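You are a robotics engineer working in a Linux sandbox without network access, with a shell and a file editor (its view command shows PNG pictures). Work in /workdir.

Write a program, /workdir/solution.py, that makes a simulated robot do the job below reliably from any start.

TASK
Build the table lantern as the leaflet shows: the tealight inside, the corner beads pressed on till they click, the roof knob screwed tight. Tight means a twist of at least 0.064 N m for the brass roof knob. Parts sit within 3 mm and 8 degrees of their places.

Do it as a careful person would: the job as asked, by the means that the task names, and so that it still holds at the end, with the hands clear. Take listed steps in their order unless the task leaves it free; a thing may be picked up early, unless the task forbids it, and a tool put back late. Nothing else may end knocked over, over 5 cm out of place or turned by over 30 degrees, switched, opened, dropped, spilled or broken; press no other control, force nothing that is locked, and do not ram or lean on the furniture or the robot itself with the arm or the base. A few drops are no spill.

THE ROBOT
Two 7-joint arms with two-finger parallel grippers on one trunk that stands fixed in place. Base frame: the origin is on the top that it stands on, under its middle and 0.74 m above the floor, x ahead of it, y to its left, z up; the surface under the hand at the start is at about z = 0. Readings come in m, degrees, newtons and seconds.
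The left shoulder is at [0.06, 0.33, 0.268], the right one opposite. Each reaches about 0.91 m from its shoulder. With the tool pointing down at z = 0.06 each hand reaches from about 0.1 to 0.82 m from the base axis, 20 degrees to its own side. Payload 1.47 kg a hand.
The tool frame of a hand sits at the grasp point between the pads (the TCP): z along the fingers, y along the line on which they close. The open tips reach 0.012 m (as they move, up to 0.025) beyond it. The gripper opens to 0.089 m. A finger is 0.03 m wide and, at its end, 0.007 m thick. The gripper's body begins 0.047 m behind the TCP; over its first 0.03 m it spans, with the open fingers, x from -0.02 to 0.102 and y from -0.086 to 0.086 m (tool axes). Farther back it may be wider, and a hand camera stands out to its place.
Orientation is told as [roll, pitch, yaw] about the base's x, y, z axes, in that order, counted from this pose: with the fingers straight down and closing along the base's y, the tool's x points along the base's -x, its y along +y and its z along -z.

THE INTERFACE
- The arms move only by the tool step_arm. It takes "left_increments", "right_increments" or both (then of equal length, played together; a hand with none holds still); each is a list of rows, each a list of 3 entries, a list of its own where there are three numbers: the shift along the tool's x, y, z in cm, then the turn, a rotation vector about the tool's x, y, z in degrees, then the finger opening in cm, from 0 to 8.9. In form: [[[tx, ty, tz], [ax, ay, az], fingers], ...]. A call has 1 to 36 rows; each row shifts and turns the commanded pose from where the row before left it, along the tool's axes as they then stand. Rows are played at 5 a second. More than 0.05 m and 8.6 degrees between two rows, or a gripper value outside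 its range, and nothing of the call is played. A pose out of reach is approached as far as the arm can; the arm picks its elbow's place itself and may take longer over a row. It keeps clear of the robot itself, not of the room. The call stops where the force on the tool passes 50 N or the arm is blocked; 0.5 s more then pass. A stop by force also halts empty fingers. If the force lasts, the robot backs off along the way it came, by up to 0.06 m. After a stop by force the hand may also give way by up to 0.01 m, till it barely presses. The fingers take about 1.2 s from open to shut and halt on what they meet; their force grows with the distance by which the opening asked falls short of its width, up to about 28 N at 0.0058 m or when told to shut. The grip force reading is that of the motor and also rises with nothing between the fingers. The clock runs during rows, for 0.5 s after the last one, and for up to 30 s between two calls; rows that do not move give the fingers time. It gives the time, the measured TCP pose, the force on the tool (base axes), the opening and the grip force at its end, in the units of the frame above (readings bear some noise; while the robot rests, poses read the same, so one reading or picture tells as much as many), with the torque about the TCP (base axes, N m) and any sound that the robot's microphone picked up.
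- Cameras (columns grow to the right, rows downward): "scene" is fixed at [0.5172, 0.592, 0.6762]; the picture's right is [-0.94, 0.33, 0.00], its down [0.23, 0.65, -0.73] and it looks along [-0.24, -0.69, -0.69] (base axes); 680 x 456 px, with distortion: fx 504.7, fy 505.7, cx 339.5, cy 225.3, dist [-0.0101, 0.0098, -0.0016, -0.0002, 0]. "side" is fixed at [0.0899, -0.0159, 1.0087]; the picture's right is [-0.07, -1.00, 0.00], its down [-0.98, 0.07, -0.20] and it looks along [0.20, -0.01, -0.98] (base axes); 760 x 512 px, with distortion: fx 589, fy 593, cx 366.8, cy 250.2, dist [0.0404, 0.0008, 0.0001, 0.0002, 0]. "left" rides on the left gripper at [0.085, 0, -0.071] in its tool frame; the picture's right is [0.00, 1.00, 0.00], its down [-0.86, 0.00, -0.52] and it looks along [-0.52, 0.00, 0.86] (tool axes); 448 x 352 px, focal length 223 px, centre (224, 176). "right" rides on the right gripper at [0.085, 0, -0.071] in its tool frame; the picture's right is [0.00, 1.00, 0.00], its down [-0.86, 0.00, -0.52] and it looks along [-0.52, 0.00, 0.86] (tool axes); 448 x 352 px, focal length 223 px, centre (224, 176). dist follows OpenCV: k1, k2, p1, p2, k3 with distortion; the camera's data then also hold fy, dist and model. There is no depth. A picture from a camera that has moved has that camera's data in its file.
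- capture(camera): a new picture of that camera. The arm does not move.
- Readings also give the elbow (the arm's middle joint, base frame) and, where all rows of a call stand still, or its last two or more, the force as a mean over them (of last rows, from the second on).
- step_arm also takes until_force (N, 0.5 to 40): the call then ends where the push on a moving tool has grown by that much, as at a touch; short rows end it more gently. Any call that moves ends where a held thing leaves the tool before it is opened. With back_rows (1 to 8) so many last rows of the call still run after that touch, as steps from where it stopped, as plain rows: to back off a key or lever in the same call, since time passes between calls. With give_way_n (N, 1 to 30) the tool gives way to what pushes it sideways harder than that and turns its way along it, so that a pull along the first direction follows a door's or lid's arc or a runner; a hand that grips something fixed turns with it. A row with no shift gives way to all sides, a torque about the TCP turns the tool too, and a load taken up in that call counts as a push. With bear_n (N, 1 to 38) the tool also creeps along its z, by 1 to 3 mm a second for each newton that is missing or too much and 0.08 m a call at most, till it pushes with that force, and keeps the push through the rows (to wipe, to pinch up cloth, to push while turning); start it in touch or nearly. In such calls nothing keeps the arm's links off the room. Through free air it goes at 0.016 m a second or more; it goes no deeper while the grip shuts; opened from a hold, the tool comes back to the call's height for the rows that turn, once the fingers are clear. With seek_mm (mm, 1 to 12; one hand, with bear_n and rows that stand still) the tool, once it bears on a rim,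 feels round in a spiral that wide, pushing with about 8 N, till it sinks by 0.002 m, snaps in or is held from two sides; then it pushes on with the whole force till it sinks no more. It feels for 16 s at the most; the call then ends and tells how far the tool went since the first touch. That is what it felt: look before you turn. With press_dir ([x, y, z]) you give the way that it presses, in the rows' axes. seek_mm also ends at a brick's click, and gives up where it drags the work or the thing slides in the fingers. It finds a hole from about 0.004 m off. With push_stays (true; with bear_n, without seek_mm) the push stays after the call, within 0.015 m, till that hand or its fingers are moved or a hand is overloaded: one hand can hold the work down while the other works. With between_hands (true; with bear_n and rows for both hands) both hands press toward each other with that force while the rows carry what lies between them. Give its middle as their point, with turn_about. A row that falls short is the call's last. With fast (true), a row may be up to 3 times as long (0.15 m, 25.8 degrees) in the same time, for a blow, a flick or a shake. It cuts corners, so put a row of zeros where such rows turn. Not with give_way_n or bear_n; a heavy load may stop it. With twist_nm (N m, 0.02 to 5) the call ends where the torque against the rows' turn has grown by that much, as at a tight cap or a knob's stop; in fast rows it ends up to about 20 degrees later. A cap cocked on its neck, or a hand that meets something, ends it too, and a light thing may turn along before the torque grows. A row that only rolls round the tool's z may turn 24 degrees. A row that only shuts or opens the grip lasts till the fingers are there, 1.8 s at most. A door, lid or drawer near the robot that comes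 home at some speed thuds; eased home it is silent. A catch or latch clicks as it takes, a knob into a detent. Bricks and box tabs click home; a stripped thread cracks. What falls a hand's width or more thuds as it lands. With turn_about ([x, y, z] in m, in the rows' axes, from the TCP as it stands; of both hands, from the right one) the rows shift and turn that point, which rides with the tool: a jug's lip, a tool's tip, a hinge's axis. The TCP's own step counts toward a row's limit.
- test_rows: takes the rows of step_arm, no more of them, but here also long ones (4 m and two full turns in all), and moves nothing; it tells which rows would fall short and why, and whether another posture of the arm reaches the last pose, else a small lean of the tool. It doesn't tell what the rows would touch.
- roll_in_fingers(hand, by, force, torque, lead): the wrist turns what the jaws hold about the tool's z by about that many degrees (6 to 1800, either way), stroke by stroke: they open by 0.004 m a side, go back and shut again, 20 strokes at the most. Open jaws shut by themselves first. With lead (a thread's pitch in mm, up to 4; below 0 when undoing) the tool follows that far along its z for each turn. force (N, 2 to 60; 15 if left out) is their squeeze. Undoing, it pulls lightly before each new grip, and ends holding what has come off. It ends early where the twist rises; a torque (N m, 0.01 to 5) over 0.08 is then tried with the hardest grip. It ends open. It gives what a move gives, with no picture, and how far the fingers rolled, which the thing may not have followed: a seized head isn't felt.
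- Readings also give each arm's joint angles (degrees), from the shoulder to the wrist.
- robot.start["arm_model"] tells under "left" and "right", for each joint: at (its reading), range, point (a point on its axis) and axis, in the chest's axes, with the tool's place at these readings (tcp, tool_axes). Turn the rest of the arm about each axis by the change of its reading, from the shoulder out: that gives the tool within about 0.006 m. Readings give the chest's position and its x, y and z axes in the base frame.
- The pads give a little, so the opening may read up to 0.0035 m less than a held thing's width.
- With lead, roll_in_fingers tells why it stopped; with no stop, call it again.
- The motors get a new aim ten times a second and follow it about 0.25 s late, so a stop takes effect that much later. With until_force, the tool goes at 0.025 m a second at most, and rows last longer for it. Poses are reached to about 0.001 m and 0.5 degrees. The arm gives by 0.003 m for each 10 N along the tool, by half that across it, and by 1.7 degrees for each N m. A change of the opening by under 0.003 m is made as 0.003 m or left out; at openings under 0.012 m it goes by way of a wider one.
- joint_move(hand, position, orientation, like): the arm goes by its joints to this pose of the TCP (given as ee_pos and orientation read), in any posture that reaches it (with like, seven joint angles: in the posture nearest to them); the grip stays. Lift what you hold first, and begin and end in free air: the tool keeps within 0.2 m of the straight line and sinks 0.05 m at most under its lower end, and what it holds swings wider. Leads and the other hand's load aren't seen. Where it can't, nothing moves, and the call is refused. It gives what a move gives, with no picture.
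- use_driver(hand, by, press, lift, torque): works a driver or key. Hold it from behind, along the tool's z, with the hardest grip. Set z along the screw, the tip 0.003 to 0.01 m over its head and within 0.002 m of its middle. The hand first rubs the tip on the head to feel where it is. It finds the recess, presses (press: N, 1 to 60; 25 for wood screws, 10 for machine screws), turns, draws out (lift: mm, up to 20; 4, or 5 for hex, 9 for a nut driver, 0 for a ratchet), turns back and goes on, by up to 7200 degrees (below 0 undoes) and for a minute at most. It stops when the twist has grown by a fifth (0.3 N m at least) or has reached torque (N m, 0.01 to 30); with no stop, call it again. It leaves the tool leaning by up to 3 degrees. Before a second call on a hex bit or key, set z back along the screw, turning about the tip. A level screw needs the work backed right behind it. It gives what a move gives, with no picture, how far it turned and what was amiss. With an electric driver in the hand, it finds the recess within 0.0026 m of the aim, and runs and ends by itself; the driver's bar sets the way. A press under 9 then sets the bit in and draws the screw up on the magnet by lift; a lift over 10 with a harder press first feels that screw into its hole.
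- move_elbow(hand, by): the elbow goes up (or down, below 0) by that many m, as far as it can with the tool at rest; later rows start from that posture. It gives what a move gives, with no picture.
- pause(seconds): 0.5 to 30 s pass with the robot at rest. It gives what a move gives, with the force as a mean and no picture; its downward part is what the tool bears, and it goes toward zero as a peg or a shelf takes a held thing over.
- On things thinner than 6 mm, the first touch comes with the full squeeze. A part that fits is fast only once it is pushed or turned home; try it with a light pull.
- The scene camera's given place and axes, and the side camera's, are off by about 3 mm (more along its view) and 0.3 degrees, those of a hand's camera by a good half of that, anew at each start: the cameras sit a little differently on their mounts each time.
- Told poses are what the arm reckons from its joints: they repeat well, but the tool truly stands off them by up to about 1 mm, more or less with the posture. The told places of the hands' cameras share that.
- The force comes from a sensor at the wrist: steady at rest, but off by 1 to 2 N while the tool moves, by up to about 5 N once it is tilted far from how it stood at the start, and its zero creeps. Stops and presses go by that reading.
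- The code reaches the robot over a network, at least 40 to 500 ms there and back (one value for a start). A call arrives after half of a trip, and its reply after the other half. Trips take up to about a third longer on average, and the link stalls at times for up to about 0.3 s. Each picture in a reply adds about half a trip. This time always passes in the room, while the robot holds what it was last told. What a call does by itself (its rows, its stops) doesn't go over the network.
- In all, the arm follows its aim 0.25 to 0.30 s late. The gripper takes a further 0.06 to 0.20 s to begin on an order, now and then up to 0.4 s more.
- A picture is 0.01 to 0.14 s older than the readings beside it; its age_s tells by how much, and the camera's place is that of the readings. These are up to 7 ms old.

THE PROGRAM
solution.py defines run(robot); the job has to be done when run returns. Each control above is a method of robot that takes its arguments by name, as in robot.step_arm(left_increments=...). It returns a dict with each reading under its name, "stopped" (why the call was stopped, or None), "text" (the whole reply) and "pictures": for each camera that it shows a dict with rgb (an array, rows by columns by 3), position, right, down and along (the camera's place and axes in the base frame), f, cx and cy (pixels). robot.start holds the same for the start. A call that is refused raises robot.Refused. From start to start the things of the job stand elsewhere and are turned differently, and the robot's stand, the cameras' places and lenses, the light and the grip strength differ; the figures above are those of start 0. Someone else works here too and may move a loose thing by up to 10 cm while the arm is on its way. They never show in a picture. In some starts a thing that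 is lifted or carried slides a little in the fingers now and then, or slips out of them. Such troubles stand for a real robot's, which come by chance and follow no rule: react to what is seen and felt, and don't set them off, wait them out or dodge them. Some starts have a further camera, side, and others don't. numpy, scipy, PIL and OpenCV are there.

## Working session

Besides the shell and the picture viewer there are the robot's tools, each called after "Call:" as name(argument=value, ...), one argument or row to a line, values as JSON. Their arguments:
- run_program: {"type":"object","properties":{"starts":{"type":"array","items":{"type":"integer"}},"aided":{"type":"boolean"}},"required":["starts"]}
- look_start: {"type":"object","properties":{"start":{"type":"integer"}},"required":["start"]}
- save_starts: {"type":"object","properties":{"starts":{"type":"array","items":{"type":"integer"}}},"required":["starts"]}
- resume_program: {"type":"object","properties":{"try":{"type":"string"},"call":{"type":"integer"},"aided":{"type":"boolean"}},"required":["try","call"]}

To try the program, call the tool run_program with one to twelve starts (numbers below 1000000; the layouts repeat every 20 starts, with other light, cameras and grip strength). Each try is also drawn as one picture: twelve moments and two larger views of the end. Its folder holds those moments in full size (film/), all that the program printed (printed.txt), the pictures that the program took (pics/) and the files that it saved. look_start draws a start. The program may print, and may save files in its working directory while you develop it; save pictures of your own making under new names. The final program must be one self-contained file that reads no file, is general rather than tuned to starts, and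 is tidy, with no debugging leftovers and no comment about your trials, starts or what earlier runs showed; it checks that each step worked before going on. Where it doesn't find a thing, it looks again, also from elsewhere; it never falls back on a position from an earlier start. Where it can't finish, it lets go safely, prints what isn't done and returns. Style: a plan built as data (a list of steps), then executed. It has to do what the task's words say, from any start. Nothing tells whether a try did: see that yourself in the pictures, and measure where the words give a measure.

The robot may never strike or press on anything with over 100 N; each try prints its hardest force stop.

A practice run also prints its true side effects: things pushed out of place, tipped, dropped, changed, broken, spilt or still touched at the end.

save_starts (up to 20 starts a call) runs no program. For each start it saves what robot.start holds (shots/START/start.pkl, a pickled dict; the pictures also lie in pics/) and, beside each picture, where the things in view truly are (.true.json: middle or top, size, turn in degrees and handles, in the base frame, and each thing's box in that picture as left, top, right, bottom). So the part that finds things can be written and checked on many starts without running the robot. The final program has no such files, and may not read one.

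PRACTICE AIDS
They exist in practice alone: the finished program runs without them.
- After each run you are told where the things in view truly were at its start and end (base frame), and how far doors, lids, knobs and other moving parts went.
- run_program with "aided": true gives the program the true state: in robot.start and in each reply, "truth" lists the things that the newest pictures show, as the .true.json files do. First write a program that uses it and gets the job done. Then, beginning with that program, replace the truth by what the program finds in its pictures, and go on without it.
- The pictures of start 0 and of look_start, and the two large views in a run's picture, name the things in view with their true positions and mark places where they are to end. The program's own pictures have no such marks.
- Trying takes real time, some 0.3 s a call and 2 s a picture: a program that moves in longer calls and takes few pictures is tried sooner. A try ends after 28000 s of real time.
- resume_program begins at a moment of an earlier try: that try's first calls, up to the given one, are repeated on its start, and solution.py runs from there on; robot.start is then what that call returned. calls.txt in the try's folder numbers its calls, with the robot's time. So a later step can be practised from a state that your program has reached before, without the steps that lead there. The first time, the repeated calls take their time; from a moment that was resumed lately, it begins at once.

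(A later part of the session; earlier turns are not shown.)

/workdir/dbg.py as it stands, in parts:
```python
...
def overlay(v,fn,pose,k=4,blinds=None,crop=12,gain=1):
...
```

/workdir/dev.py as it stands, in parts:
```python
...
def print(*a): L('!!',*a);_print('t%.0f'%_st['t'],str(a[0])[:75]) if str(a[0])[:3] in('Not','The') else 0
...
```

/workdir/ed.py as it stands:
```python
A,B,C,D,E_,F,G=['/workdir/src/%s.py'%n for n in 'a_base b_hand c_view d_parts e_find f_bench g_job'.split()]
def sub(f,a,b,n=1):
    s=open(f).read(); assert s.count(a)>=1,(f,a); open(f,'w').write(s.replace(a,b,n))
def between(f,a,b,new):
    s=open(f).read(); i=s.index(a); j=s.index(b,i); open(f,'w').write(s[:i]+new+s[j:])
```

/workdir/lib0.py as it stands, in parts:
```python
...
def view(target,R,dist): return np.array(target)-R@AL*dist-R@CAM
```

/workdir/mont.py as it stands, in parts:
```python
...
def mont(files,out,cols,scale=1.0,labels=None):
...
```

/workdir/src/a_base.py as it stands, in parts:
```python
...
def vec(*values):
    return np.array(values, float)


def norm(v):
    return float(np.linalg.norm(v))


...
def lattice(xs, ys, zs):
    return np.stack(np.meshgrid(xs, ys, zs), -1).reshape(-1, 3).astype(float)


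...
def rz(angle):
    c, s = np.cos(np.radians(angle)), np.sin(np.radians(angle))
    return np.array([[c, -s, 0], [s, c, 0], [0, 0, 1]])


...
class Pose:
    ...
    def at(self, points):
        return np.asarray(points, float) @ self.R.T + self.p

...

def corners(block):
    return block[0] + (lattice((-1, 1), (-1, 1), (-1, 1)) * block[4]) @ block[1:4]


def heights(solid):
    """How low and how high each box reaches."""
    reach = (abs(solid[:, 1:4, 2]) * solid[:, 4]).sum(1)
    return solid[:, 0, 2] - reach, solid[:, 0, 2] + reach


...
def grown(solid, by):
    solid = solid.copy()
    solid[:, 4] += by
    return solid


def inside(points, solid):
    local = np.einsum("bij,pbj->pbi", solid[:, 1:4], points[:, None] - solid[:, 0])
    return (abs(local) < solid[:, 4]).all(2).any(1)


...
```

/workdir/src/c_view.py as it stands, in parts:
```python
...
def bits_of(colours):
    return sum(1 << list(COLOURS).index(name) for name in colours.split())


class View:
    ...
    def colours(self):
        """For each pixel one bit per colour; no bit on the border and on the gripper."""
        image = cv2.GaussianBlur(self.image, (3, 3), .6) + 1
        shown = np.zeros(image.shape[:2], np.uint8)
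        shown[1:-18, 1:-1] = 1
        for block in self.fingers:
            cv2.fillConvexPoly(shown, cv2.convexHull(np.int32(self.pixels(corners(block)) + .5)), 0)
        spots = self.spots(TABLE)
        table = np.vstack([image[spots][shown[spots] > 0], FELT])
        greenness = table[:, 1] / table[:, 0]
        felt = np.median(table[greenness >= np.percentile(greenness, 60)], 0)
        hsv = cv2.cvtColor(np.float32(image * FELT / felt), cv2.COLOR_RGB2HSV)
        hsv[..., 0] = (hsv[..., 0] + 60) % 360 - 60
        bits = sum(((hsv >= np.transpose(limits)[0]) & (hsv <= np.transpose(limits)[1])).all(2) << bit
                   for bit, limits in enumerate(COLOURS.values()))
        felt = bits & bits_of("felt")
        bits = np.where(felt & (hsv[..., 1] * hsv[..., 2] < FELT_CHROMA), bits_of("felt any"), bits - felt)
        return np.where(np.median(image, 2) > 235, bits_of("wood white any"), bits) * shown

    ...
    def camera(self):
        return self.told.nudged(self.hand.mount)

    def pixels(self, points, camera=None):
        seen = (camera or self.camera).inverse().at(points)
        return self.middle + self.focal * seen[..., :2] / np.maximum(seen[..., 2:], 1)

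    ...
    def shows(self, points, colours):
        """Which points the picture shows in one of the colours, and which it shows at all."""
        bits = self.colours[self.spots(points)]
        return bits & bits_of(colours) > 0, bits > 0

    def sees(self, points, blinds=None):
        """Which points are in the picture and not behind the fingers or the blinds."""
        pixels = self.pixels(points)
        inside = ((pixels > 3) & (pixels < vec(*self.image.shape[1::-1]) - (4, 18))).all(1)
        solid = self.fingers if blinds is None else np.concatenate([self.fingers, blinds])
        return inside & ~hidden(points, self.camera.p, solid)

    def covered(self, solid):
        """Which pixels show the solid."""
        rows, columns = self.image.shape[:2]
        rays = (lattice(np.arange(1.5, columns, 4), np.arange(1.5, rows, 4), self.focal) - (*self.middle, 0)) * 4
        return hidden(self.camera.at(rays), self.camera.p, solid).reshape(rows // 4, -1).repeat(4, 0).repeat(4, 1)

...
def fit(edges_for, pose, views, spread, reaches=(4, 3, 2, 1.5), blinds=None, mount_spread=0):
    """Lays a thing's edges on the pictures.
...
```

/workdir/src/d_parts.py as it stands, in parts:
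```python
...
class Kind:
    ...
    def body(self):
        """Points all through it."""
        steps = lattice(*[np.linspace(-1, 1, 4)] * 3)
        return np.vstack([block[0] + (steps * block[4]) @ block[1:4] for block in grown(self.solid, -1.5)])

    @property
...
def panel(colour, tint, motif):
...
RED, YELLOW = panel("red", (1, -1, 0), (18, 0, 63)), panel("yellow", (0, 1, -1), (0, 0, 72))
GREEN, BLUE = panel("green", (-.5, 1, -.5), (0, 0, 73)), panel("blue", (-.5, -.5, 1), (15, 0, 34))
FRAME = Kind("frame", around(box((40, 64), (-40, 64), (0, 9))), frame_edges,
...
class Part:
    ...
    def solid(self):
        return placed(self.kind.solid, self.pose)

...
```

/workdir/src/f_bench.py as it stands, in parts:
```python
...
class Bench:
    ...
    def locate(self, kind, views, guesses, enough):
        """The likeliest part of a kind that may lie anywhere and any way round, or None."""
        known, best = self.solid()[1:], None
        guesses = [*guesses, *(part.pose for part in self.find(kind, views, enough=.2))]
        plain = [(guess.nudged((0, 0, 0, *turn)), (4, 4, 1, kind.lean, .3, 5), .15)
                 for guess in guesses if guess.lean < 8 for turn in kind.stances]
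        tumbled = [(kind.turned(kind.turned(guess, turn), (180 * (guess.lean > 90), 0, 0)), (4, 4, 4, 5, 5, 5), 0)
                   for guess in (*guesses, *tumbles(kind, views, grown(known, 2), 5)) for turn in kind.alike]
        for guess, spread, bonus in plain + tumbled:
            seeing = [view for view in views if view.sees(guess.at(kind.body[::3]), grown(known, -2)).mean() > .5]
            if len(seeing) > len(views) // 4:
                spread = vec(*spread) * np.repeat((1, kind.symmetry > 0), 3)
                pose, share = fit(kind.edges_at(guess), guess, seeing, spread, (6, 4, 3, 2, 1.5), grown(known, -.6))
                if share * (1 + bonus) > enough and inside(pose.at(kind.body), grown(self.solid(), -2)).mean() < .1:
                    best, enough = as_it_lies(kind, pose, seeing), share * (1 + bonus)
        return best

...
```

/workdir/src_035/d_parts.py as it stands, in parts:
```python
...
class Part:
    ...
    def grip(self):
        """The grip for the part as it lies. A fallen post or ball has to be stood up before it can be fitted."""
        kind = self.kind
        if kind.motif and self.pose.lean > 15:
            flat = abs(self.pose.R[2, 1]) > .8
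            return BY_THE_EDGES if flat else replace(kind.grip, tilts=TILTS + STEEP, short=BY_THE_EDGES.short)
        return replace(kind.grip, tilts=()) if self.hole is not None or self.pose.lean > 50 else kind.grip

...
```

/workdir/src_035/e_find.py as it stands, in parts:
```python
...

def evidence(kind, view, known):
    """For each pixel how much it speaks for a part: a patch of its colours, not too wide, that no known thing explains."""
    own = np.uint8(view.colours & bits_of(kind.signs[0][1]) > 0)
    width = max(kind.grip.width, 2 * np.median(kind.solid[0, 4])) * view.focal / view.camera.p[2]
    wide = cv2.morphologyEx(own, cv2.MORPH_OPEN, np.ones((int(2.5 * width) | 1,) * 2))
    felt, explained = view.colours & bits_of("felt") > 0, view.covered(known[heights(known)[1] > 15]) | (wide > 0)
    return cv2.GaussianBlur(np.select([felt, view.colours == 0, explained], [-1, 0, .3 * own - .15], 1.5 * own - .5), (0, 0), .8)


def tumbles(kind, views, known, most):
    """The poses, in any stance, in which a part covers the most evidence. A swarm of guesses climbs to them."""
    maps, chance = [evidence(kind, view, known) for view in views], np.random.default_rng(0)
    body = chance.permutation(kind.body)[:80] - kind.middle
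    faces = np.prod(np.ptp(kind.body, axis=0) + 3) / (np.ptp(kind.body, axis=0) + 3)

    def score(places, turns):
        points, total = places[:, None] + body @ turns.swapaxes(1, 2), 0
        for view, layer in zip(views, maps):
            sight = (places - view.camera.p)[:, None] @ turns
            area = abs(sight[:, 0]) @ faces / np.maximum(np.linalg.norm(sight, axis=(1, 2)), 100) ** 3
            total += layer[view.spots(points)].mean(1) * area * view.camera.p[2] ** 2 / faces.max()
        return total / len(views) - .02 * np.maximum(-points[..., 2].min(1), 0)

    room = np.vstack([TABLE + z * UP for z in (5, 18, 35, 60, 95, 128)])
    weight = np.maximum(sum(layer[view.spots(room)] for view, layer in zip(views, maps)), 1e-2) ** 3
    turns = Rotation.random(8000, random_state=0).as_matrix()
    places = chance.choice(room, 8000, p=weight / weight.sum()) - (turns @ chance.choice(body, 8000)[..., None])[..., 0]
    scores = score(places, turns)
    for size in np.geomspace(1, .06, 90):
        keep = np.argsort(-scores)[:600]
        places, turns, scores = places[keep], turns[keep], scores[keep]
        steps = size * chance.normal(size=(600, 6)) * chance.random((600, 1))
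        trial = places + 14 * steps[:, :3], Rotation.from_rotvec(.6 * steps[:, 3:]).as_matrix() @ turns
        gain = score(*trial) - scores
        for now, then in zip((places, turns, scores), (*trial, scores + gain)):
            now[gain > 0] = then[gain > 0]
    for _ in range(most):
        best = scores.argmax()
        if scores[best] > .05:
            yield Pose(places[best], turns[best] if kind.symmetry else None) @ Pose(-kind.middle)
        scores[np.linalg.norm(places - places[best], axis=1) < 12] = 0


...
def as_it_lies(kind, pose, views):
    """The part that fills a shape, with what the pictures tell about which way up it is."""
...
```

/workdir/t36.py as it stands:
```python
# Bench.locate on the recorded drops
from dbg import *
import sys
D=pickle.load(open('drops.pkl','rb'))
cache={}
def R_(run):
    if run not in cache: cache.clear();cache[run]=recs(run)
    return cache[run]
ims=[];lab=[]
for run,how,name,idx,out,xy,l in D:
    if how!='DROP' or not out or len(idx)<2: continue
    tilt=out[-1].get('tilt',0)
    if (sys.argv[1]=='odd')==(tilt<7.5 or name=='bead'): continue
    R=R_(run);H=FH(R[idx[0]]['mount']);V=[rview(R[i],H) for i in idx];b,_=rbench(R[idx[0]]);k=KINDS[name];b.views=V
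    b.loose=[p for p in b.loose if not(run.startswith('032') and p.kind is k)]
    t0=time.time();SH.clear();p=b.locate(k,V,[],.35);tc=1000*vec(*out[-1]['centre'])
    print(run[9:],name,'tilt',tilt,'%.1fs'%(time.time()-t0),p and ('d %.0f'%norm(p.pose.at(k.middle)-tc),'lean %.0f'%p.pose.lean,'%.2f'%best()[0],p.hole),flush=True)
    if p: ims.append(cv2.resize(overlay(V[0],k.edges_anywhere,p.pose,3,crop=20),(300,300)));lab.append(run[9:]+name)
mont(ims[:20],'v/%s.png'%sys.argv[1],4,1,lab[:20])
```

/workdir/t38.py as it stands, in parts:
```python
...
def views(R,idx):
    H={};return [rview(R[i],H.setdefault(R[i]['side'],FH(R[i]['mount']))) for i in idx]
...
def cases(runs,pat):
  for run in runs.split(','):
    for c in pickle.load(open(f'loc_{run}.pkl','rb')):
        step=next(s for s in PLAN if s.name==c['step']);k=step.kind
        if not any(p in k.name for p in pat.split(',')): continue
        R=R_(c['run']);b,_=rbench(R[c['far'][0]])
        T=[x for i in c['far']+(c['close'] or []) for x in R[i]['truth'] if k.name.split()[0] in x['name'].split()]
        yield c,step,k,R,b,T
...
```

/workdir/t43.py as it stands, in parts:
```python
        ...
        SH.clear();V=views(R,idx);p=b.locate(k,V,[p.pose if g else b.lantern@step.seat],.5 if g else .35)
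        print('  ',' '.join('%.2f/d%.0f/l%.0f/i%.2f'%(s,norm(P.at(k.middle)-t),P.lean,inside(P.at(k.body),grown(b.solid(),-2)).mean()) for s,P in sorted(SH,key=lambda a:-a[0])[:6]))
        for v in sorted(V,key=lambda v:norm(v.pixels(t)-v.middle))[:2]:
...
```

View /workdir/v/a.png

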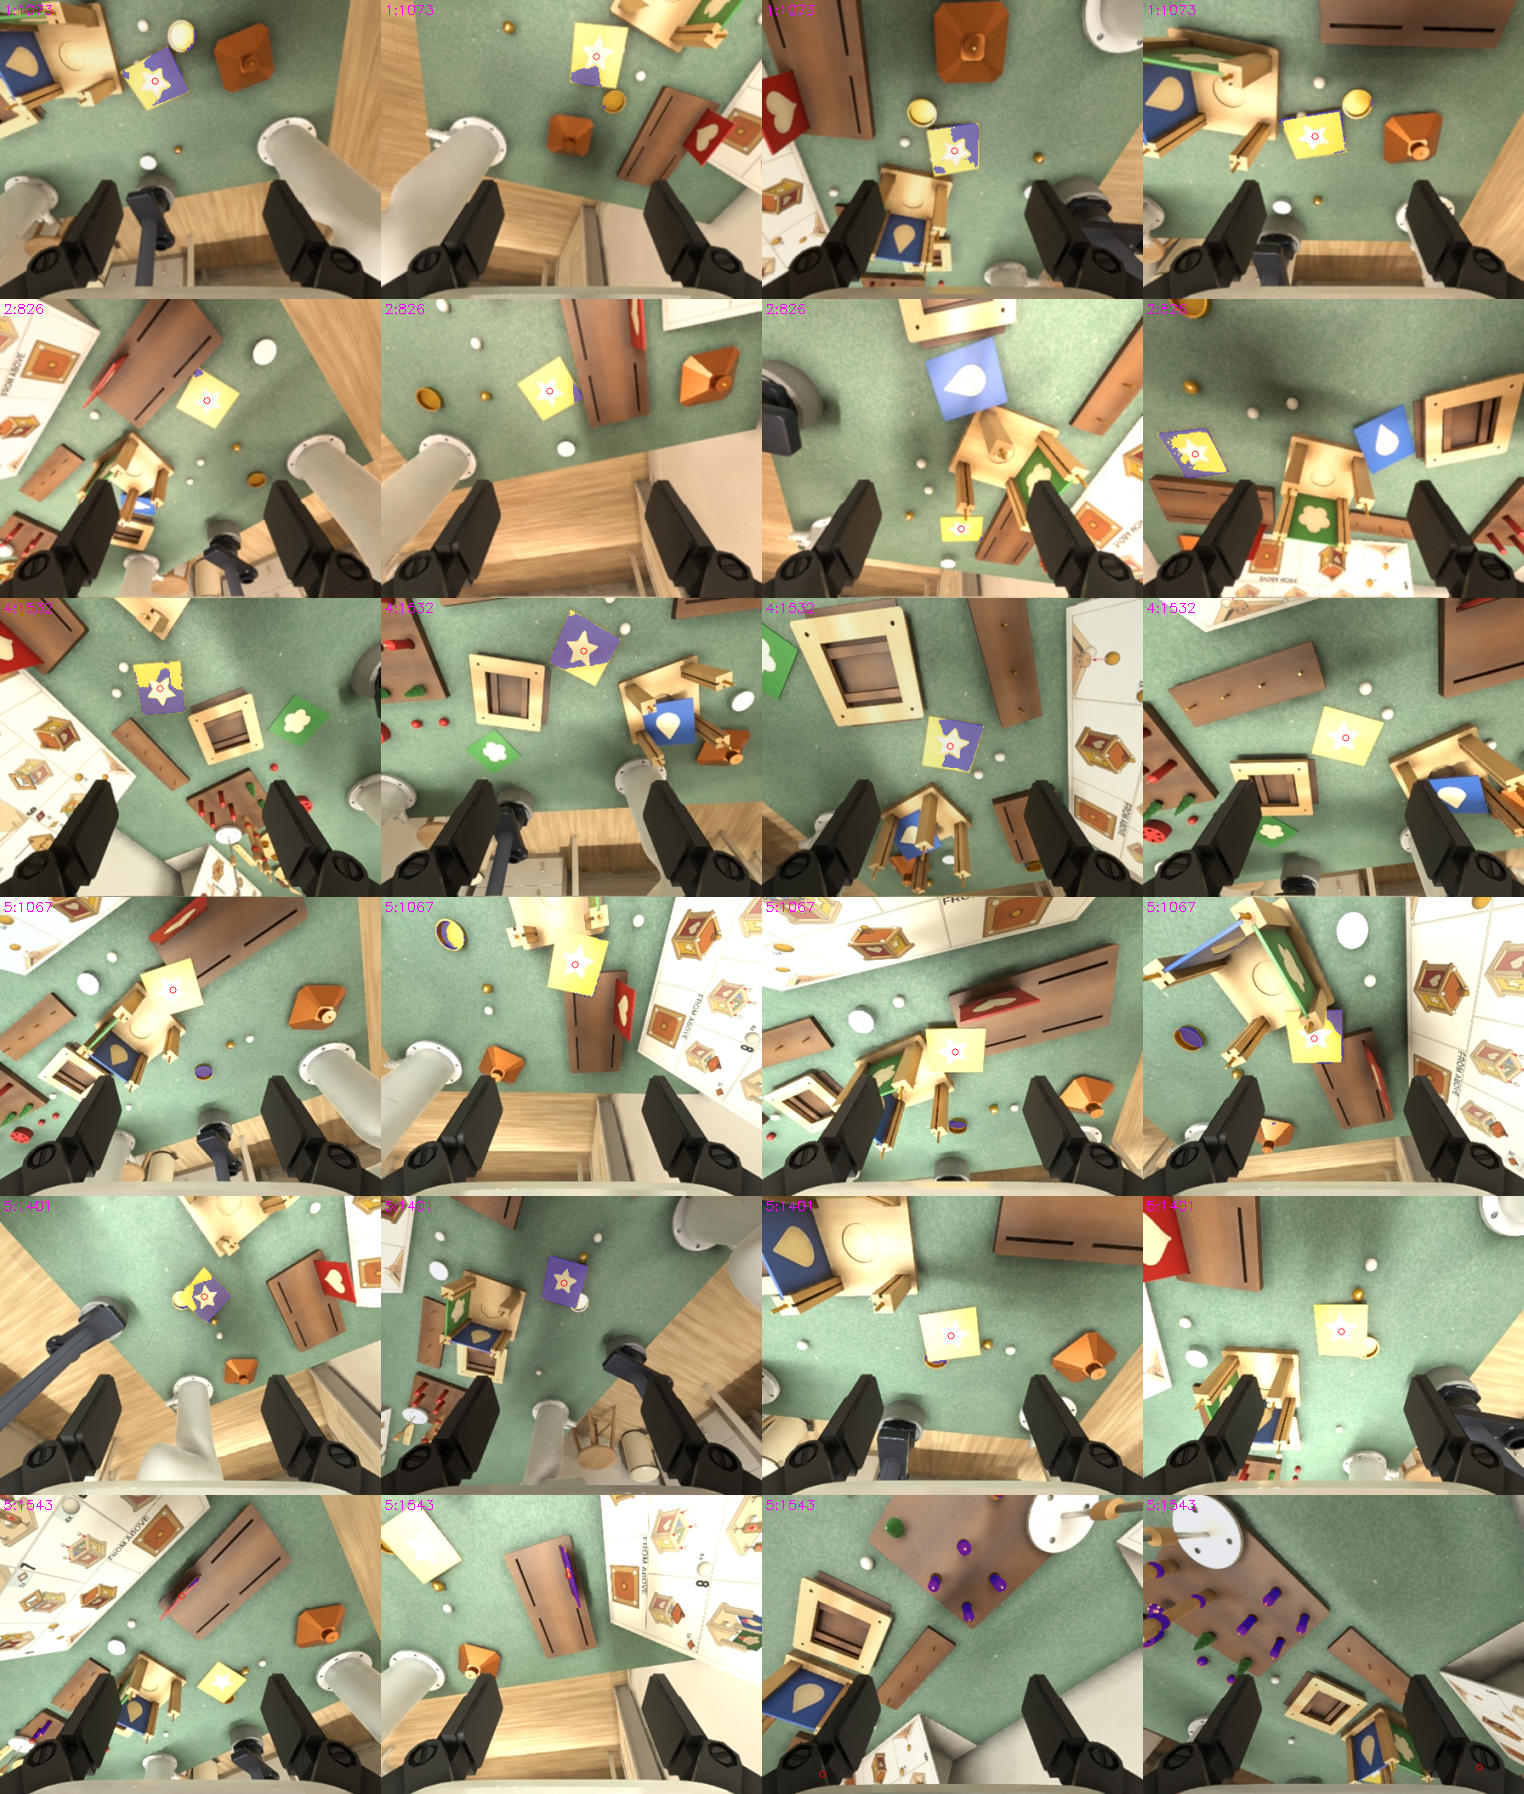

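```bash
cd /workdir && python - <<'EOF'
from ed import *
between(E_,'def evidence(','def tumbles(','''def evidence(kind, view, known):
    """For each pixel how much it speaks for a part: a patch of its colours, not too wide, that no known thing explains.

    A panel is pale in its motif and where it mirrors the lamp.
    """
    own = np.select([view.colours & bits_of(kind.signs[0][1]) > 0, view.colours & bits_of("wood white") > 0],
                    [1, .7 * bool(kind.motif)])
    width = max(kind.grip.width, 2 * np.median(kind.solid[0, 4])) * view.focal / view.camera.p[2]
    wide = cv2.morphologyEx(np.uint8(own > 0), cv2.MORPH_OPEN, np.ones((int(min(2.5 * width, width + 30)) | 1,) * 2))
    felt, explained = view.colours & bits_of("felt") > 0, view.covered(known[heights(known)[1] > 15]) | (wide > 0)
    speaks = np.select([felt, view.colours == 0, explained], [-1, 0, .3 * (own == 1) - .15], 1.5 * own - .5)
    return cv2.GaussianBlur(speaks, (0, 0), .8)


def colouring(kind, pose, views, blinds):
    """How far the pictures show a part's colours where it would be, from 0 to 1."""
    points, colours = pose.at(kind.middle + .8 * (kind.body[::3] - kind.middle)), kind.signs[0][1]
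    own, pale = (np.concatenate([view.shows(points[view.sees(points, blinds)], names)[0] for view in views] + [[0]]).mean()
                 for names in (colours, colours + " wood white"))
    return min(pale, .5 + 2 * own)


''')
sub(F,'''                if share * (1 + bonus) > enough and inside(pose.at(kind.body), grown(self.solid(), -2)).mean() < .1:
                    best, enough = as_it_lies(kind, pose, seeing), share * (1 + bonus)''','''                merit = share * (1 + bonus) * min(1, .3 + colouring(kind, pose, seeing, grown(known, -2)))
                if merit > enough and inside(pose.at(kind.body), grown(self.solid(), -2)).mean() < .1:
                    best, enough = as_it_lies(kind, pose, seeing), merit''')
EOF
OMP_NUM_THREADS=1 python t38.py 037,035 green,blue > o1.txt & OMP_NUM_THREADS=1 python t38.py 037,035 yellow,red > o2.txt; wait; cat o1.txt o2.txt | wc -l;  cat o1.txt o2.txt | grep -v "| d  [0-3]"
```

```text
86
0374 582 blue p 2 None
0374 892 green  2 d 52 lean   4/ 90
0374 920 green  5 None
0374 988 green  5 None
0374 1048 green  5 None
0375 487 green  2 d 43 lean   3/ 90 | None
0375 555 green  5 None
0376 578 green  2 d  2 lean  89/ 88
0376 692 green  2 None
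0376 758 green  5 None
0350 428 green  2 d 39 lean   3/ 81
0356 440 green  2 d 29 lean   4/ 42 | None
0357 447 green  2 d 26 lean  92/ 90
0357 482 green  5 None
0357 572 green  2 d 79 lean   9/ 90 | d  6 lean  91/ 90
0371 988 yellow 2 None
0372 826 yellow 2 None
0372 1181 red pa 2 d256 lean   2/ 90 | None
0374 1599 yellow 5 None
0374 1631 yellow 5 None
0374 1667 yellow 5 None
0375 994 yellow 2 d  2 lean   3/  6 | d  4 lean   5/  6
0375 1131 yellow 5 None
0375 1367 yellow 2 d  2 lean  94/ 92
0375 1463 yellow 5 None
0375 1502 yellow 5 None
0375 1543 red pa 2 d506 lean   0/  6 | None
0375 1616 red pa 5 None
0375 1729 red pa 2 None
0376 944 yellow 2 d  6 lean 111/  6
0376 969 yellow 4 d 12 lean  19/  6
0357 845 yellow 5 None
0357 911 yellow 5 d 23 lean   5/ 42 | None
```

```bash
cd /workdir && cat > t44.py <<'EOF'
from t38 import *
want=sys.argv[3].split(',');ims=[];lab=[]
for c,step,k,R,b,T in cases(*sys.argv[1:3]):
    if c['run'][2]+c['run'][9:]+':'+c['t'] not in want: continue
    t=1000*vec(*T[0]['centre']);V=views(R,c['far']);known=grown(b.solid()[1:],2)
    print(c['run'],c['t'],t,T[0].get('tilt'),' '.join('d%.0f/l%.0f'%(norm(P.at(k.middle)-t),P.lean) for P in tumbles(k,V,known,5)),[bool(v.sees(t[None])[0]) for v in V])
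    for v in sorted(V,key=lambda v:norm(v.pixels(t)-v.middle))[:2]:
        e=evidence(k,v,known);im=np.uint8(np.dstack([(e+1)*127]*3));cv2.circle(im,tuple(v.pixels(t).astype(int).tolist()),4,(0,0,255));ims.append(im);lab.append(c['run'][9:]+':'+c['t'])
mont(ims,'v/a.png',4,.7,lab)
EOF
python t44.py 037 green,yellow,red 74:920,74:892,76:692,71:988,72:1181,74:1599
```

```text
037_start1 988 [ 226. -103.    9.] 90 d308/l101 d309/l24 d323/l137 d307/l87 d310/l86 [True, True]
037_start2 1181 [ 327. -252.    2.] 90 d22/l111 d35/l89 d64/l157 d51/l76 d204/l20 [True, True]
037_start4 892 [160.  20.   2.] 90 d31/l61 d24/l95 d18/l87 d44/l123 d58/l118 [True, True]
037_start4 920 [160.  20.   2.] 90 d30/l55 d239/l42 d47/l155 d27/l94 d248/l139 [True, False, False, True, True]
037_start4 1599 [ 359. -200.    2.] 90 d409/l135 d413/l137 d403/l138 d412/l23 d405/l123 [False, False, True, True, False]
037_start6 692 [360. 260.   2.] 90 d25/l58 d59/l37 d44/l49 d22/l95 d56/l127 [True, True]
```

View /workdir/v/a.png

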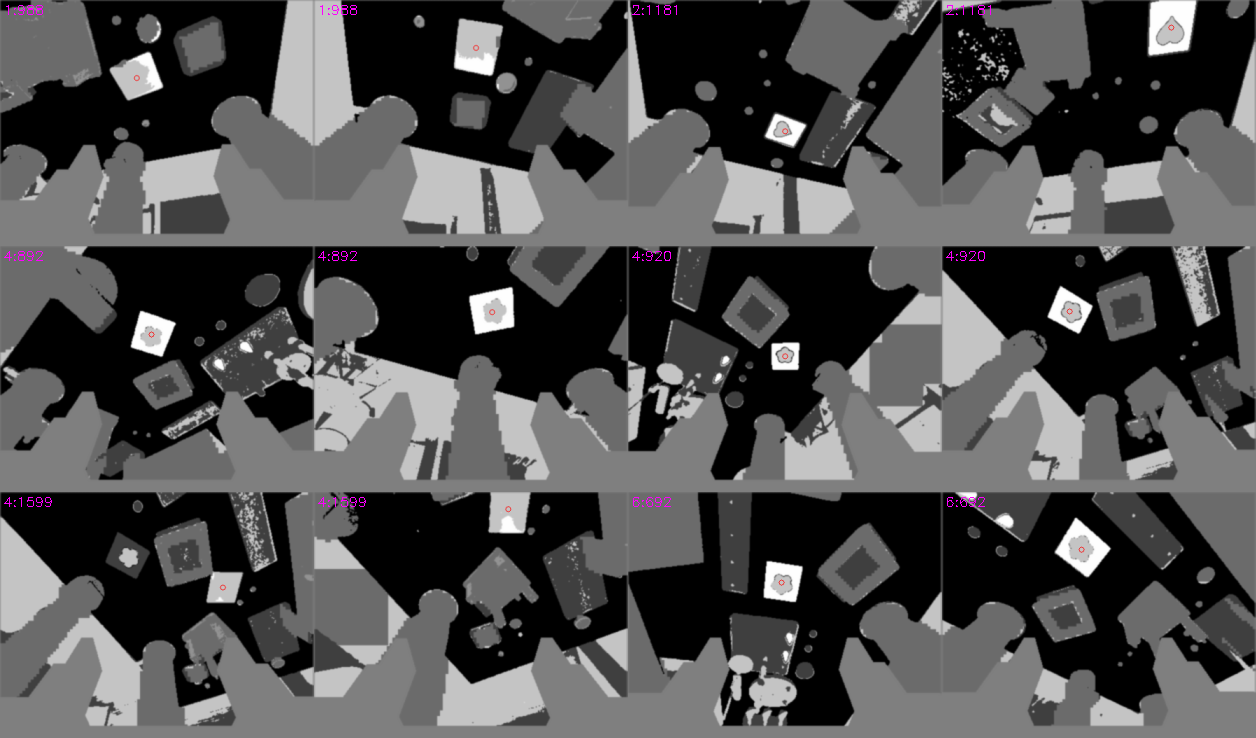

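```bash
cd /workdir && python - <<'EOF'
from ed import *
between(E_,'def evidence(','def colouring(','''def evidence(kind, view, known):
    """For each pixel how much it speaks for a part: a patch of its colours, not too wide, that no known thing explains."""
    own = np.uint8(view.colours & bits_of(kind.signs[0][1]) > 0)
    if kind.motif:
        cv2.drawContours(own, cv2.findContours(own, cv2.RETR_EXTERNAL, cv2.CHAIN_APPROX_NONE)[0], -1, 1, cv2.FILLED)
    width = max(kind.grip.width, 2 * np.median(kind.solid[0, 4])) * view.focal / view.camera.p[2]
    wide = cv2.morphologyEx(own, cv2.MORPH_OPEN, np.ones((int(2.5 * width) | 1,) * 2))
    felt, explained = view.colours & bits_of("felt") > own, view.covered(known[heights(known)[1] > 15]) | (wide > 0)
    speaks = np.select([felt, view.colours == 0, explained], [-1, 0, (1 if kind.vivid else .3) * own - .15], 1.5 * own - .5)
    return cv2.GaussianBlur(speaks, (0, 0), .8)


''')
sub(C,'''        return np.where(np.median(image, 2) > 235, bits_of("wood white any"), bits) * shown''','''        glare = bits_of("wood white any") + bits_of("yellow") * ((image[..., 1] > 245) & (image[..., 1] > image[..., 2] + 50))
        return np.where(np.median(image, 2) > 235, glare | bits & bits_of("yellow"), bits) * shown''')
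sub(E_,'''    turns = Rotation.random(8000, random_state=0).as_matrix()
''','''    resting = chance.choice([rz(yaw) for yaw in range(90)], 4000) @ chance.choice(Rotation.create_group("O").as_matrix(), 4000)
    turns = np.concatenate([resting, Rotation.random(4000, random_state=0).as_matrix()])
''')
sub(E_,'''    for size in np.geomspace(1, .06, 90):
        keep = np.argsort(-scores)[:600]''','''    for count, size in enumerate(np.geomspace(1, .06, 90)):
        keep = np.argsort(-scores).repeat(2 if count % 30 == 15 else 1)[:600]''')
sub(E_,'''axis=1) < 12] = 0''','''axis=1) < 8 + np.ptp(kind.body) / 5] = 0''')
EOF
OMP_NUM_THREADS=1 python t38.py 037,035 green,blue > o1.txt & OMP_NUM_THREADS=1 python t38.py 037,035 yellow,red > o2.txt; wait; cat o1.txt o2.txt | wc -l;  cat o1.txt o2.txt | grep -v "| d  [0-3]"
```

```text
86
0374 892 green  2 d 52 lean   4/ 90
0374 920 green  5 None
0374 988 green  5 None
0374 1048 green  5 None
0375 487 green  2 d 43 lean   3/ 90 | None
0375 555 green  5 d  2 lean  98/ 90
0376 578 green  2 d  3 lean  87/ 88
0376 692 green  2 None
0376 758 green  5 d 29 lean 104/ 90
0350 428 green  2 d  1 lean  83/ 81
0357 447 green  2 d 27 lean  95/ 90
0357 482 green  5 None
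0357 572 green  2 d106 lean  63/ 90 | d  8 lean  90/ 90
0371 988 yellow 2 None
0374 1599 yellow 5 None
0374 1631 yellow 5 d 28 lean  59/ 90
0374 1667 yellow 5 d 14 lean  96/ 90
0375 1131 yellow 5 d  1 lean  90/ 90
0375 1367 yellow 2 None
0375 1463 yellow 5 d 46 lean  33/ 92
0375 1502 yellow 5 d 54 lean  33/ 92
0375 1543 red pa 2 d506 lean   0/  6 | None
0375 1616 red pa 5 None
0376 944 yellow 2 d  2 lean   6/  6
0376 969 yellow 4 d  2 lean   7/  6
0357 686 yellow 2 d 29 lean   4/ 52 | None
0357 845 yellow 5 d 21 lean   0/ 42 | d 44 lean   4/ 42
0357 911 yellow 5 d 23 lean   5/ 42 | None
0357 986 yellow 5 d 17 lean   4/ 42 | None
```

```bash
cd /workdir && python - <<'EOF'
from ed import *
sub(D,'''        """Points all through it."""
        steps = lattice(*[np.linspace(-1, 1, 4)] * 3)
        return np.vstack([block[0] + (steps * block[4]) @ block[1:4] for block in grown(self.solid, -1.5)])
''','''        """Points all through it, out to its corners."""
        return np.vstack([points_in(block, lattice(*[np.linspace(-1, 1, 4)] * 3)) for block in grown(self.solid, -1.5)])

    @functools.cached_property
    def filling(self):
        """Points spread evenly through it."""
        steps = 2 * qmc.Halton(3, scramble=False).random(90) - 1
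        return np.array([points_in(block, step) for block, step in zip(itertools.cycle(self.solid), steps[:, ::-1])])
''')
sub(A,'''def corners(block):
    return block[0] + (lattice((-1, 1), (-1, 1), (-1, 1)) * block[4]) @ block[1:4]
''','''def points_in(block, steps):
    return block[0] + (steps * block[4]) @ block[1:4]


def corners(block):
    return points_in(block, lattice((-1, 1), (-1, 1), (-1, 1)))
''')
sub(D,'''        steps = 2 * qmc.Halton(3, scramble=False).random(90) - 1
        return np.array([points_in(block, step) for block, step in zip(itertools.cycle(self.solid), steps[:, ::-1])])
''','''        steps = 2 * (np.arange(90)[:, None] * (.755, .414, .570) % 1) - 1
        return np.array([points_in(block, step) for block, step in zip(itertools.cycle(grown(self.solid, -1)), steps)])
''')
sub(E_,'''    body = chance.permutation(kind.body)[:80] - kind.middle''','''    body = kind.filling - kind.middle''')
sub(E_,'''pose.at(kind.middle + .8 * (kind.body[::3] - kind.middle))''','''pose.at(kind.filling)''')
sub(F,'''guess.at(kind.body[::3])''','''guess.at(kind.filling)''')
EOF
OMP_NUM_THREADS=1 python t38.py 037,035 green,blue > o1.txt & OMP_NUM_THREADS=1 python t38.py 037,035 yellow,red > o2.txt; wait; cat o1.txt o2.txt | wc -l;  cat o1.txt o2.txt | grep -v "| d  [0-3]\|[0-9] d  [0-4][^|]*$"
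```

```text
86
0374 920 green  5 None
0374 988 green  5 None
0376 692 green  2 None
0357 447 green  2 d  8 lean  89/ 90
0357 482 green  5 None
0375 1367 yellow 2 d 48 lean 147/ 92
0375 1463 yellow 5 d 47 lean   8/ 92
0375 1543 red pa 2 d506 lean   0/  6 | None
0375 1616 red pa 5 None
0357 845 yellow 5 d 21 lean   0/ 42 | d 44 lean   4/ 42
```

```bash
cd /workdir && python t44.py 037,035 green,yellow,red 74:920,76:692,57:482,75:1367,75:1616,57:845; python t43.py 037,035 green,red 4:920,6:692,7:482,5:1616 
```

```text
037_start4 920 [160.  20.   2.] 90 d10/l89 [True, False, False, True, True]
037_start5 1367 [235. -78.  11.] 92 d53/l148 [True, True]
037_start5 1616 [ 480. -165.   52.] 6  [False, False, True, False, False]
037_start6 692 [360. 260.   2.] 90 d10/l88 [True, True]
035_start7 482 [493.  38.   2.] 90  [False, False, False, False, True]
035_start7 845 [387. -66.  36.] 42 d15/l143 d34/l88 [False, True, True, False, False]
037_start4 920 [160.  20.   2.] 90
   0.46/d199/l3/i0.00 0.43/d199/l3/i0.00 0.42/d198/l4/i0.00 0.41/d199/l0/i0.00 0.39/d200/l1/i0.00 0.38/d198/l2/i0.00
037_start5 1616 [ 480. -165.   52.] 6
   0.79/d7/l5/i0.00 0.50/d541/l4/i0.00 0.48/d564/l1/i0.00 0.46/d570/l2/i0.00 0.46/d31/l0/i0.00 0.46/d544/l0/i0.00
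037_start6 692 [360. 260.   2.] 90
   0.50/d266/l2/i0.19 0.46/d90/l4/i0.06 0.43/d52/l0/i0.00 0.41/d254/l3/i0.25 0.29/d52/l0/i0.00 0.29/d53/l4/i0.00
035_start7 482 [493.  38.   2.] 90
   0.74/d437/l5/i0.00 0.56/d400/l0/i0.00 0.34/d440/l0/i0.00 0.32/d399/l4/i0.00 0.29/d401/l4/i0.00 0.00/d60/l0/i0.00
```

```bash
cd /workdir && cat > t45.py <<'EOF'
from t38 import *
want=sys.argv[3].split(',');ims=[];lab=[]
for c,step,k,R,b,T in cases(*sys.argv[1:3]):
    if c['run'][2]+c['run'][9:]+':'+c['t'] not in want: continue
    t=1000*vec(*T[0]['centre']);V=views(R,c['far']);known=grown(b.solid()[1:],2)
    P=next(tumbles(k,V,known,5));print(t,P.at(k.middle),P.R[:,2]);V=[v for v in V if v.sees(t[None])[0]]
    Q,s=fit(k.edges_anywhere,P,V,(4,4,4,5,5,5),(6,4,3,2,1.5));print(Q.at(k.middle),s)
    for v in V[:2]: ims+=[overlay(v,k.edges_anywhere,P,3),overlay(v,k.edges_anywhere,Q,3)]
mont(ims,'v/a.png',4,1)
EOF
python t45.py 037,035 green,yellow,red 74:920,76:692,57:845
```

```text
[160.  20.   2.] [163.64  19.68  11.02] [-0.54  0.84  0.02]
[161.45  19.23   7.2 ] 0.20588235294117646
[360. 260.   2.] [361.11 258.04  11.43] [-0.05  1.    0.04]
[360.49 258.43  11.25] 0.16176470588235295
[387. -66.  36.] [382.01 -56.62  46.41] [-0.58  0.18 -0.79]
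[383.02 -55.19  46.78] 0.16176470588235295
```

View /workdir/v/a.png

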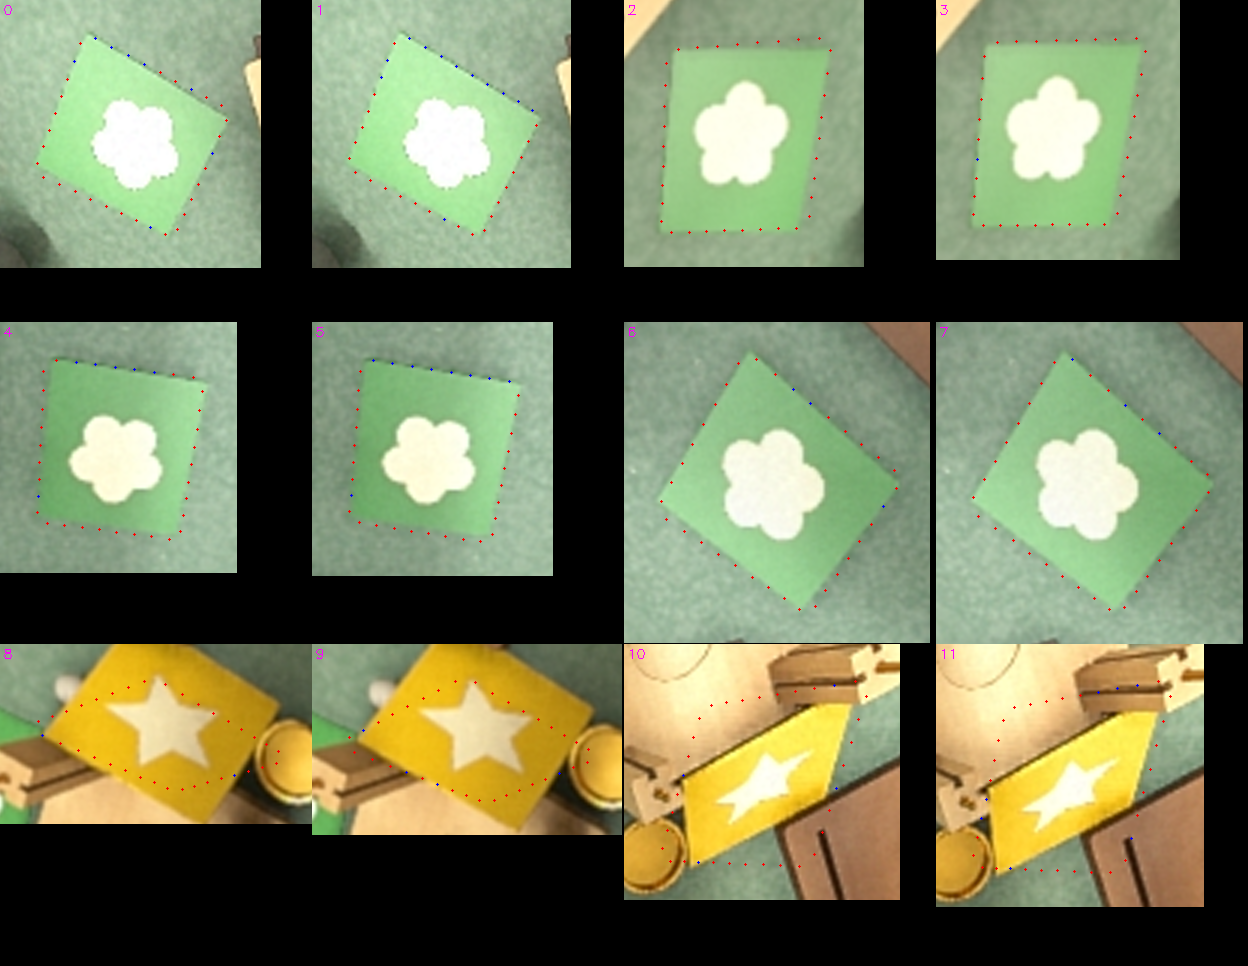

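```bash
cd /workdir && python - <<'EOF'
from ed import *
sub(D,'''panel("green", (-.5, 1, -.5)''','''panel("green", (-1.5, 3, -1.5)''')
sub(E_,'''    for count, size in enumerate(np.geomspace(1, .06, 90)):
        keep = np.argsort(-scores).repeat(2 if count % 30 == 15 else 1)[:600]''','''    for size in np.geomspace(1, .06, 120):
        keep = np.argsort(-scores)[:600]''')
EOF
OMP_NUM_THREADS=1 python t38.py 037,035 green,blue > o1.txt & OMP_NUM_THREADS=1 python t38.py 037,035 yellow,red > o2.txt; wait; cat o1.txt o2.txt | wc -l;  cat o1.txt o2.txt | grep -v "| d  [0-3]\|[0-9] d  [0-4][^|]*$"
```

```text
86
0374 988 green  5 None
0375 555 green  5 d  5 lean  96/ 90
0357 447 green  2 d 12 lean  89/ 90
0357 482 green  5 None
0375 1367 yellow 2 d 67 lean 144/ 92
0375 1463 yellow 5 d 47 lean   8/ 92
0375 1543 red pa 2 d506 lean   0/  6 | None
0375 1616 red pa 5 None
0376 944 yellow 2 d 64 lean 156/  6
```

```bash
cd /workdir && OMP_NUM_THREADS=1 python t38.py 036,035 post,frame,roof,dish,tea > o1.txt & cd /workdir; OMP_NUM_THREADS=1 python t38.py 035 bead,knob > o2.txt; wait; cat o1.txt o2.txt | wc -l;  cat o1.txt o2.txt | grep -v "| d  [0-3]\|[0-9] d  [0-4][^|]*$"
```

```text
85
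0360 291 post 2 None
0360 400 post 2 d143 lean   0/105 | None
0360 465 post 5 None
0360 521 post 5 None
0360 580 post 5 None
0360 826 post 2 None
0363 159 post 2 None
0363 650 post 2 d  5 lean  95/ 90 | d  5 lean  90/ 90
0351 478 post 2 d  7 lean  83/ 90 | d  5 lean  90/ 90
0353 537 post 2 None
0355 418 frame 2 None
0356 1189 frame 2 d  0 lean   8/  8 | None
0357 1216 frame 2 None
0354 595 bead 2 None
0354 653 bead 5 None
0354 723 bead 5 None
0354 790 bead 5 d103 lean   0/  0 | None
0354 1628 knob 2 ? [ 329. -673.    9.] | ? [ 328. -673.    9.]
0355 1290 bead 2 d230 lean   0/  0 | d230 lean   0/  0
0355 1375 bead 2 d225 lean   0/  0 | d225 lean   0/  0
0355 2240 knob 2 ? [ 106. -159.    9.] | ? [ 106. -159.   10.]
0355 2332 knob 2 ? [ 102. -112.    9.] | ? [ 103. -113.   11.]
0355 2416 knob 2 ? [  79. -126.    9.] | ? [  79. -125.    9.]
0358 544 bead 2 d219 lean   0/  0 | d219 lean   0/  0
0358 629 bead 2 d219 lean   0/  0 | d219 lean   0/  0
0358 713 bead 2 d219 lean   0/  0 | d218 lean   0/  0
0358 797 bead 2 d219 lean   0/  0 | d219 lean   0/  0
0358 880 bead 2 d219 lean   0/  0 | d218 lean   0/  0
0358 964 bead 2 d219 lean   0/  0 | d219 lean   0/  0
0358 1082 bead 2 d219 lean   0/  0 | d219 lean   0/  0
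0358 1165 bead 2 d219 lean   0/  0 | d218 lean   0/  0
0358 1248 bead 2 d218 lean   0/  0 | d219 lean   0/  0
0358 1330 bead 2 d219 lean   0/  0 | d219 lean   0/  0
0358 1414 bead 2 d219 lean   0/  0 | d219 lean   0/  0
0358 1496 bead 2 d219 lean   0/  0 | d219 lean   0/  0
0358 1579 bead 2 d219 lean   0/  0 | d219 lean   0/  0
0358 1696 bead 2 d219 lean   0/  0 | d218 lean   0/  0
0358 1780 bead 2 d219 lean   0/  0 | d219 lean   0/  0
0358 1862 bead 2 d219 lean   0/  0 | d219 lean   0/  0
0358 1945 bead 2 d219 lean   0/  0 | d219 lean   0/  0
0358 2028 bead 2 d219 lean   0/  0 | d219 lean   0/  0
0358 2111 bead 2 d219 lean   0/  0 | d218 lean   0/  0
0358 2194 bead 2 d219 lean   0/  0 | d218 lean   0/  0
0358 2451 knob 2 ? [293.   8.  16.] | ? [293.   8.  16.]
```

```bash
cd /workdir && sed -i "s|'%.2f/d%.0f/l%.0f/i%.2f'%(s,|'%.2f/c%.2f/d%.0f/l%.0f/i%.2f'%(s,colouring(k,P,V,grown(b.solid()[1:],-2)),|; s/\[:6\]))/[:4]))/" t43.py && python t43.py 036,035 post,frame 0:291,0:826,3:159,3:537,5:418,7:1216,6:1189;  python t44.py 036,035 post,frame 60:291,60:826,63:159,53:537,55:418,57:1216
```

```text
036_start0 291 [461.  52.  10.] 90
   0.92/c0.00/d72/l92/i0.00 0.82/c0.00/d73/l91/i0.00 0.78/c0.01/d74/l91/i0.00 0.72/c0.01/d74/l90/i0.00
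036_start0 826 [461.  52.  10.] 90
   0.86/c0.00/d187/l76/i0.00 0.74/c0.01/d188/l80/i0.00 0.74/c0.00/d187/l76/i0.00 0.66/c0.01/d191/l79/i0.00
036_start3 159 [481. 180.  62.] 0
   0.83/c0.07/d122/l91/i0.06 0.80/c0.01/d112/l83/i0.00 0.74/c0.01/d112/l82/i0.00 0.69/c0.11/d290/l2/i0.00
035_start3 537 [399. -55.  64.] 0
   0.92/c0.00/d253/l94/i0.00 0.89/c0.00/d253/l90/i0.00 0.89/c0.00/d254/l94/i0.00 0.82/c0.01/d254/l93/i0.00
035_start5 418 [320. -61.  19.] 10
   0.36/c0.00/d26/l17/i0.00 0.35/c0.02/d6/l17/i0.28 0.33/c0.18/d124/l5/i0.00 0.29/c0.14/d125/l0/i0.00
035_start6 1189 [342. 162.  15.] 8
   0.99/c0.12/d0/l8/i0.00 0.99/c0.07/d0/l8/i0.00 0.63/c0.06/d4/l0/i0.04 0.61/c0.07/d1/l0/i0.07
   0.98/c0.16/d1/l8/i0.00 0.98/c0.16/d1/l8/i0.00 0.69/c0.16/d1/l6/i0.00 0.43/c0.14/d4/l0/i0.04
035_start7 1216 [321. 214.  19.] 0
   1.00/c0.00/d2/l0/i0.00 1.00/c0.00/d1/l0/i0.00 1.00/c0.00/d2/l0/i0.00 1.00/c0.00/d2/l0/i0.00
036_start0 291 [461.  52.  10.] 90 d74/l93 d97/l48 d45/l89 d67/l11 d442/l52 [True, True]
036_start0 826 [461.  52.  10.] 90 d445/l50 d194/l45 d193/l92 d188/l102 d203/l104 [True, True]
036_start3 159 [481. 180.  62.] 0 d113/l99 d120/l89 d100/l66 d99/l95 d101/l38 [True, True]
035_start3 537 [399. -55.  64.] 0 d253/l97 d249/l91 d509/l13 d256/l125 d330/l81 [False, True]
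035_start5 418 [320. -61.  19.] 10 d34/l15 d11/l169 d79/l138 d83/l155 d34/l25 [True, True]
035_start7 1216 [321. 214.  19.] 0 d23/l175 d12/l5 d51/l136 d65/l51 d306/l112 [True, True]
```

View /workdir/v/a.png

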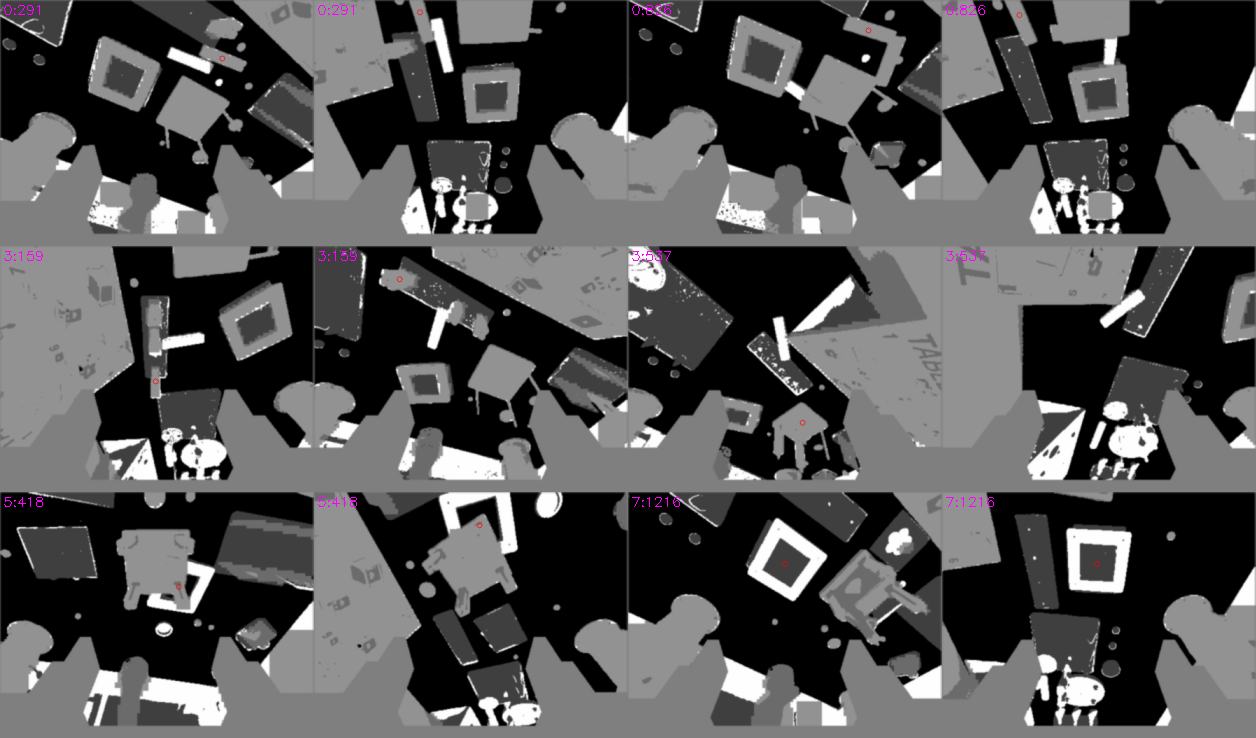

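```bash
cd /workdir && python - <<'EOF'
from ed import *
sub(C,'''for name in colours.split())''','''for name in set(colours.split()))''')
EOF
OMP_NUM_THREADS=1 python t38.py 036,035 post,frame,roof,dish,tea > o1.txt & cd /workdir; OMP_NUM_THREADS=1 timeout 500 python t36.py odd > o2.txt; wait; cat o1.txt | grep -v "| d  [0-3]\|[0-9] d  [0-4][^|]*$"; tail -30 o2.txt | cut -c1-200
```

```text
0360 400 post 2 d143 lean   0/105 | None
0360 465 post 5 d436 lean  92/105 | None
0360 521 post 5 d 68 lean   0/  0 | None
0360 580 post 5 d103 lean   0/  0 | None
0363 650 post 2 d  5 lean  95/ 90 | d  5 lean  90/ 90
0351 478 post 2 d  7 lean  83/ 90 | d  5 lean  90/ 90
0355 418 frame 2 d 26 lean  17/ 10 | None
0 post tilt 23 2.3s ('d 236', 'lean 0', '0.54', None)
1 blue panel tilt 99 1.6s ('d 5', 'lean 96', '0.87', None)
2 post tilt 33 2.3s ('d 27', 'lean 0', '0.52', None)
2 green panel tilt 90 1.9s ('d 11', 'lean 89', '0.86', None)
2 frame tilt 8 1.3s ('d 1', 'lean 8', '1.00', None)
9 green panel tilt 83 1.9s ('d 1', 'lean 7', '0.80', None)
```

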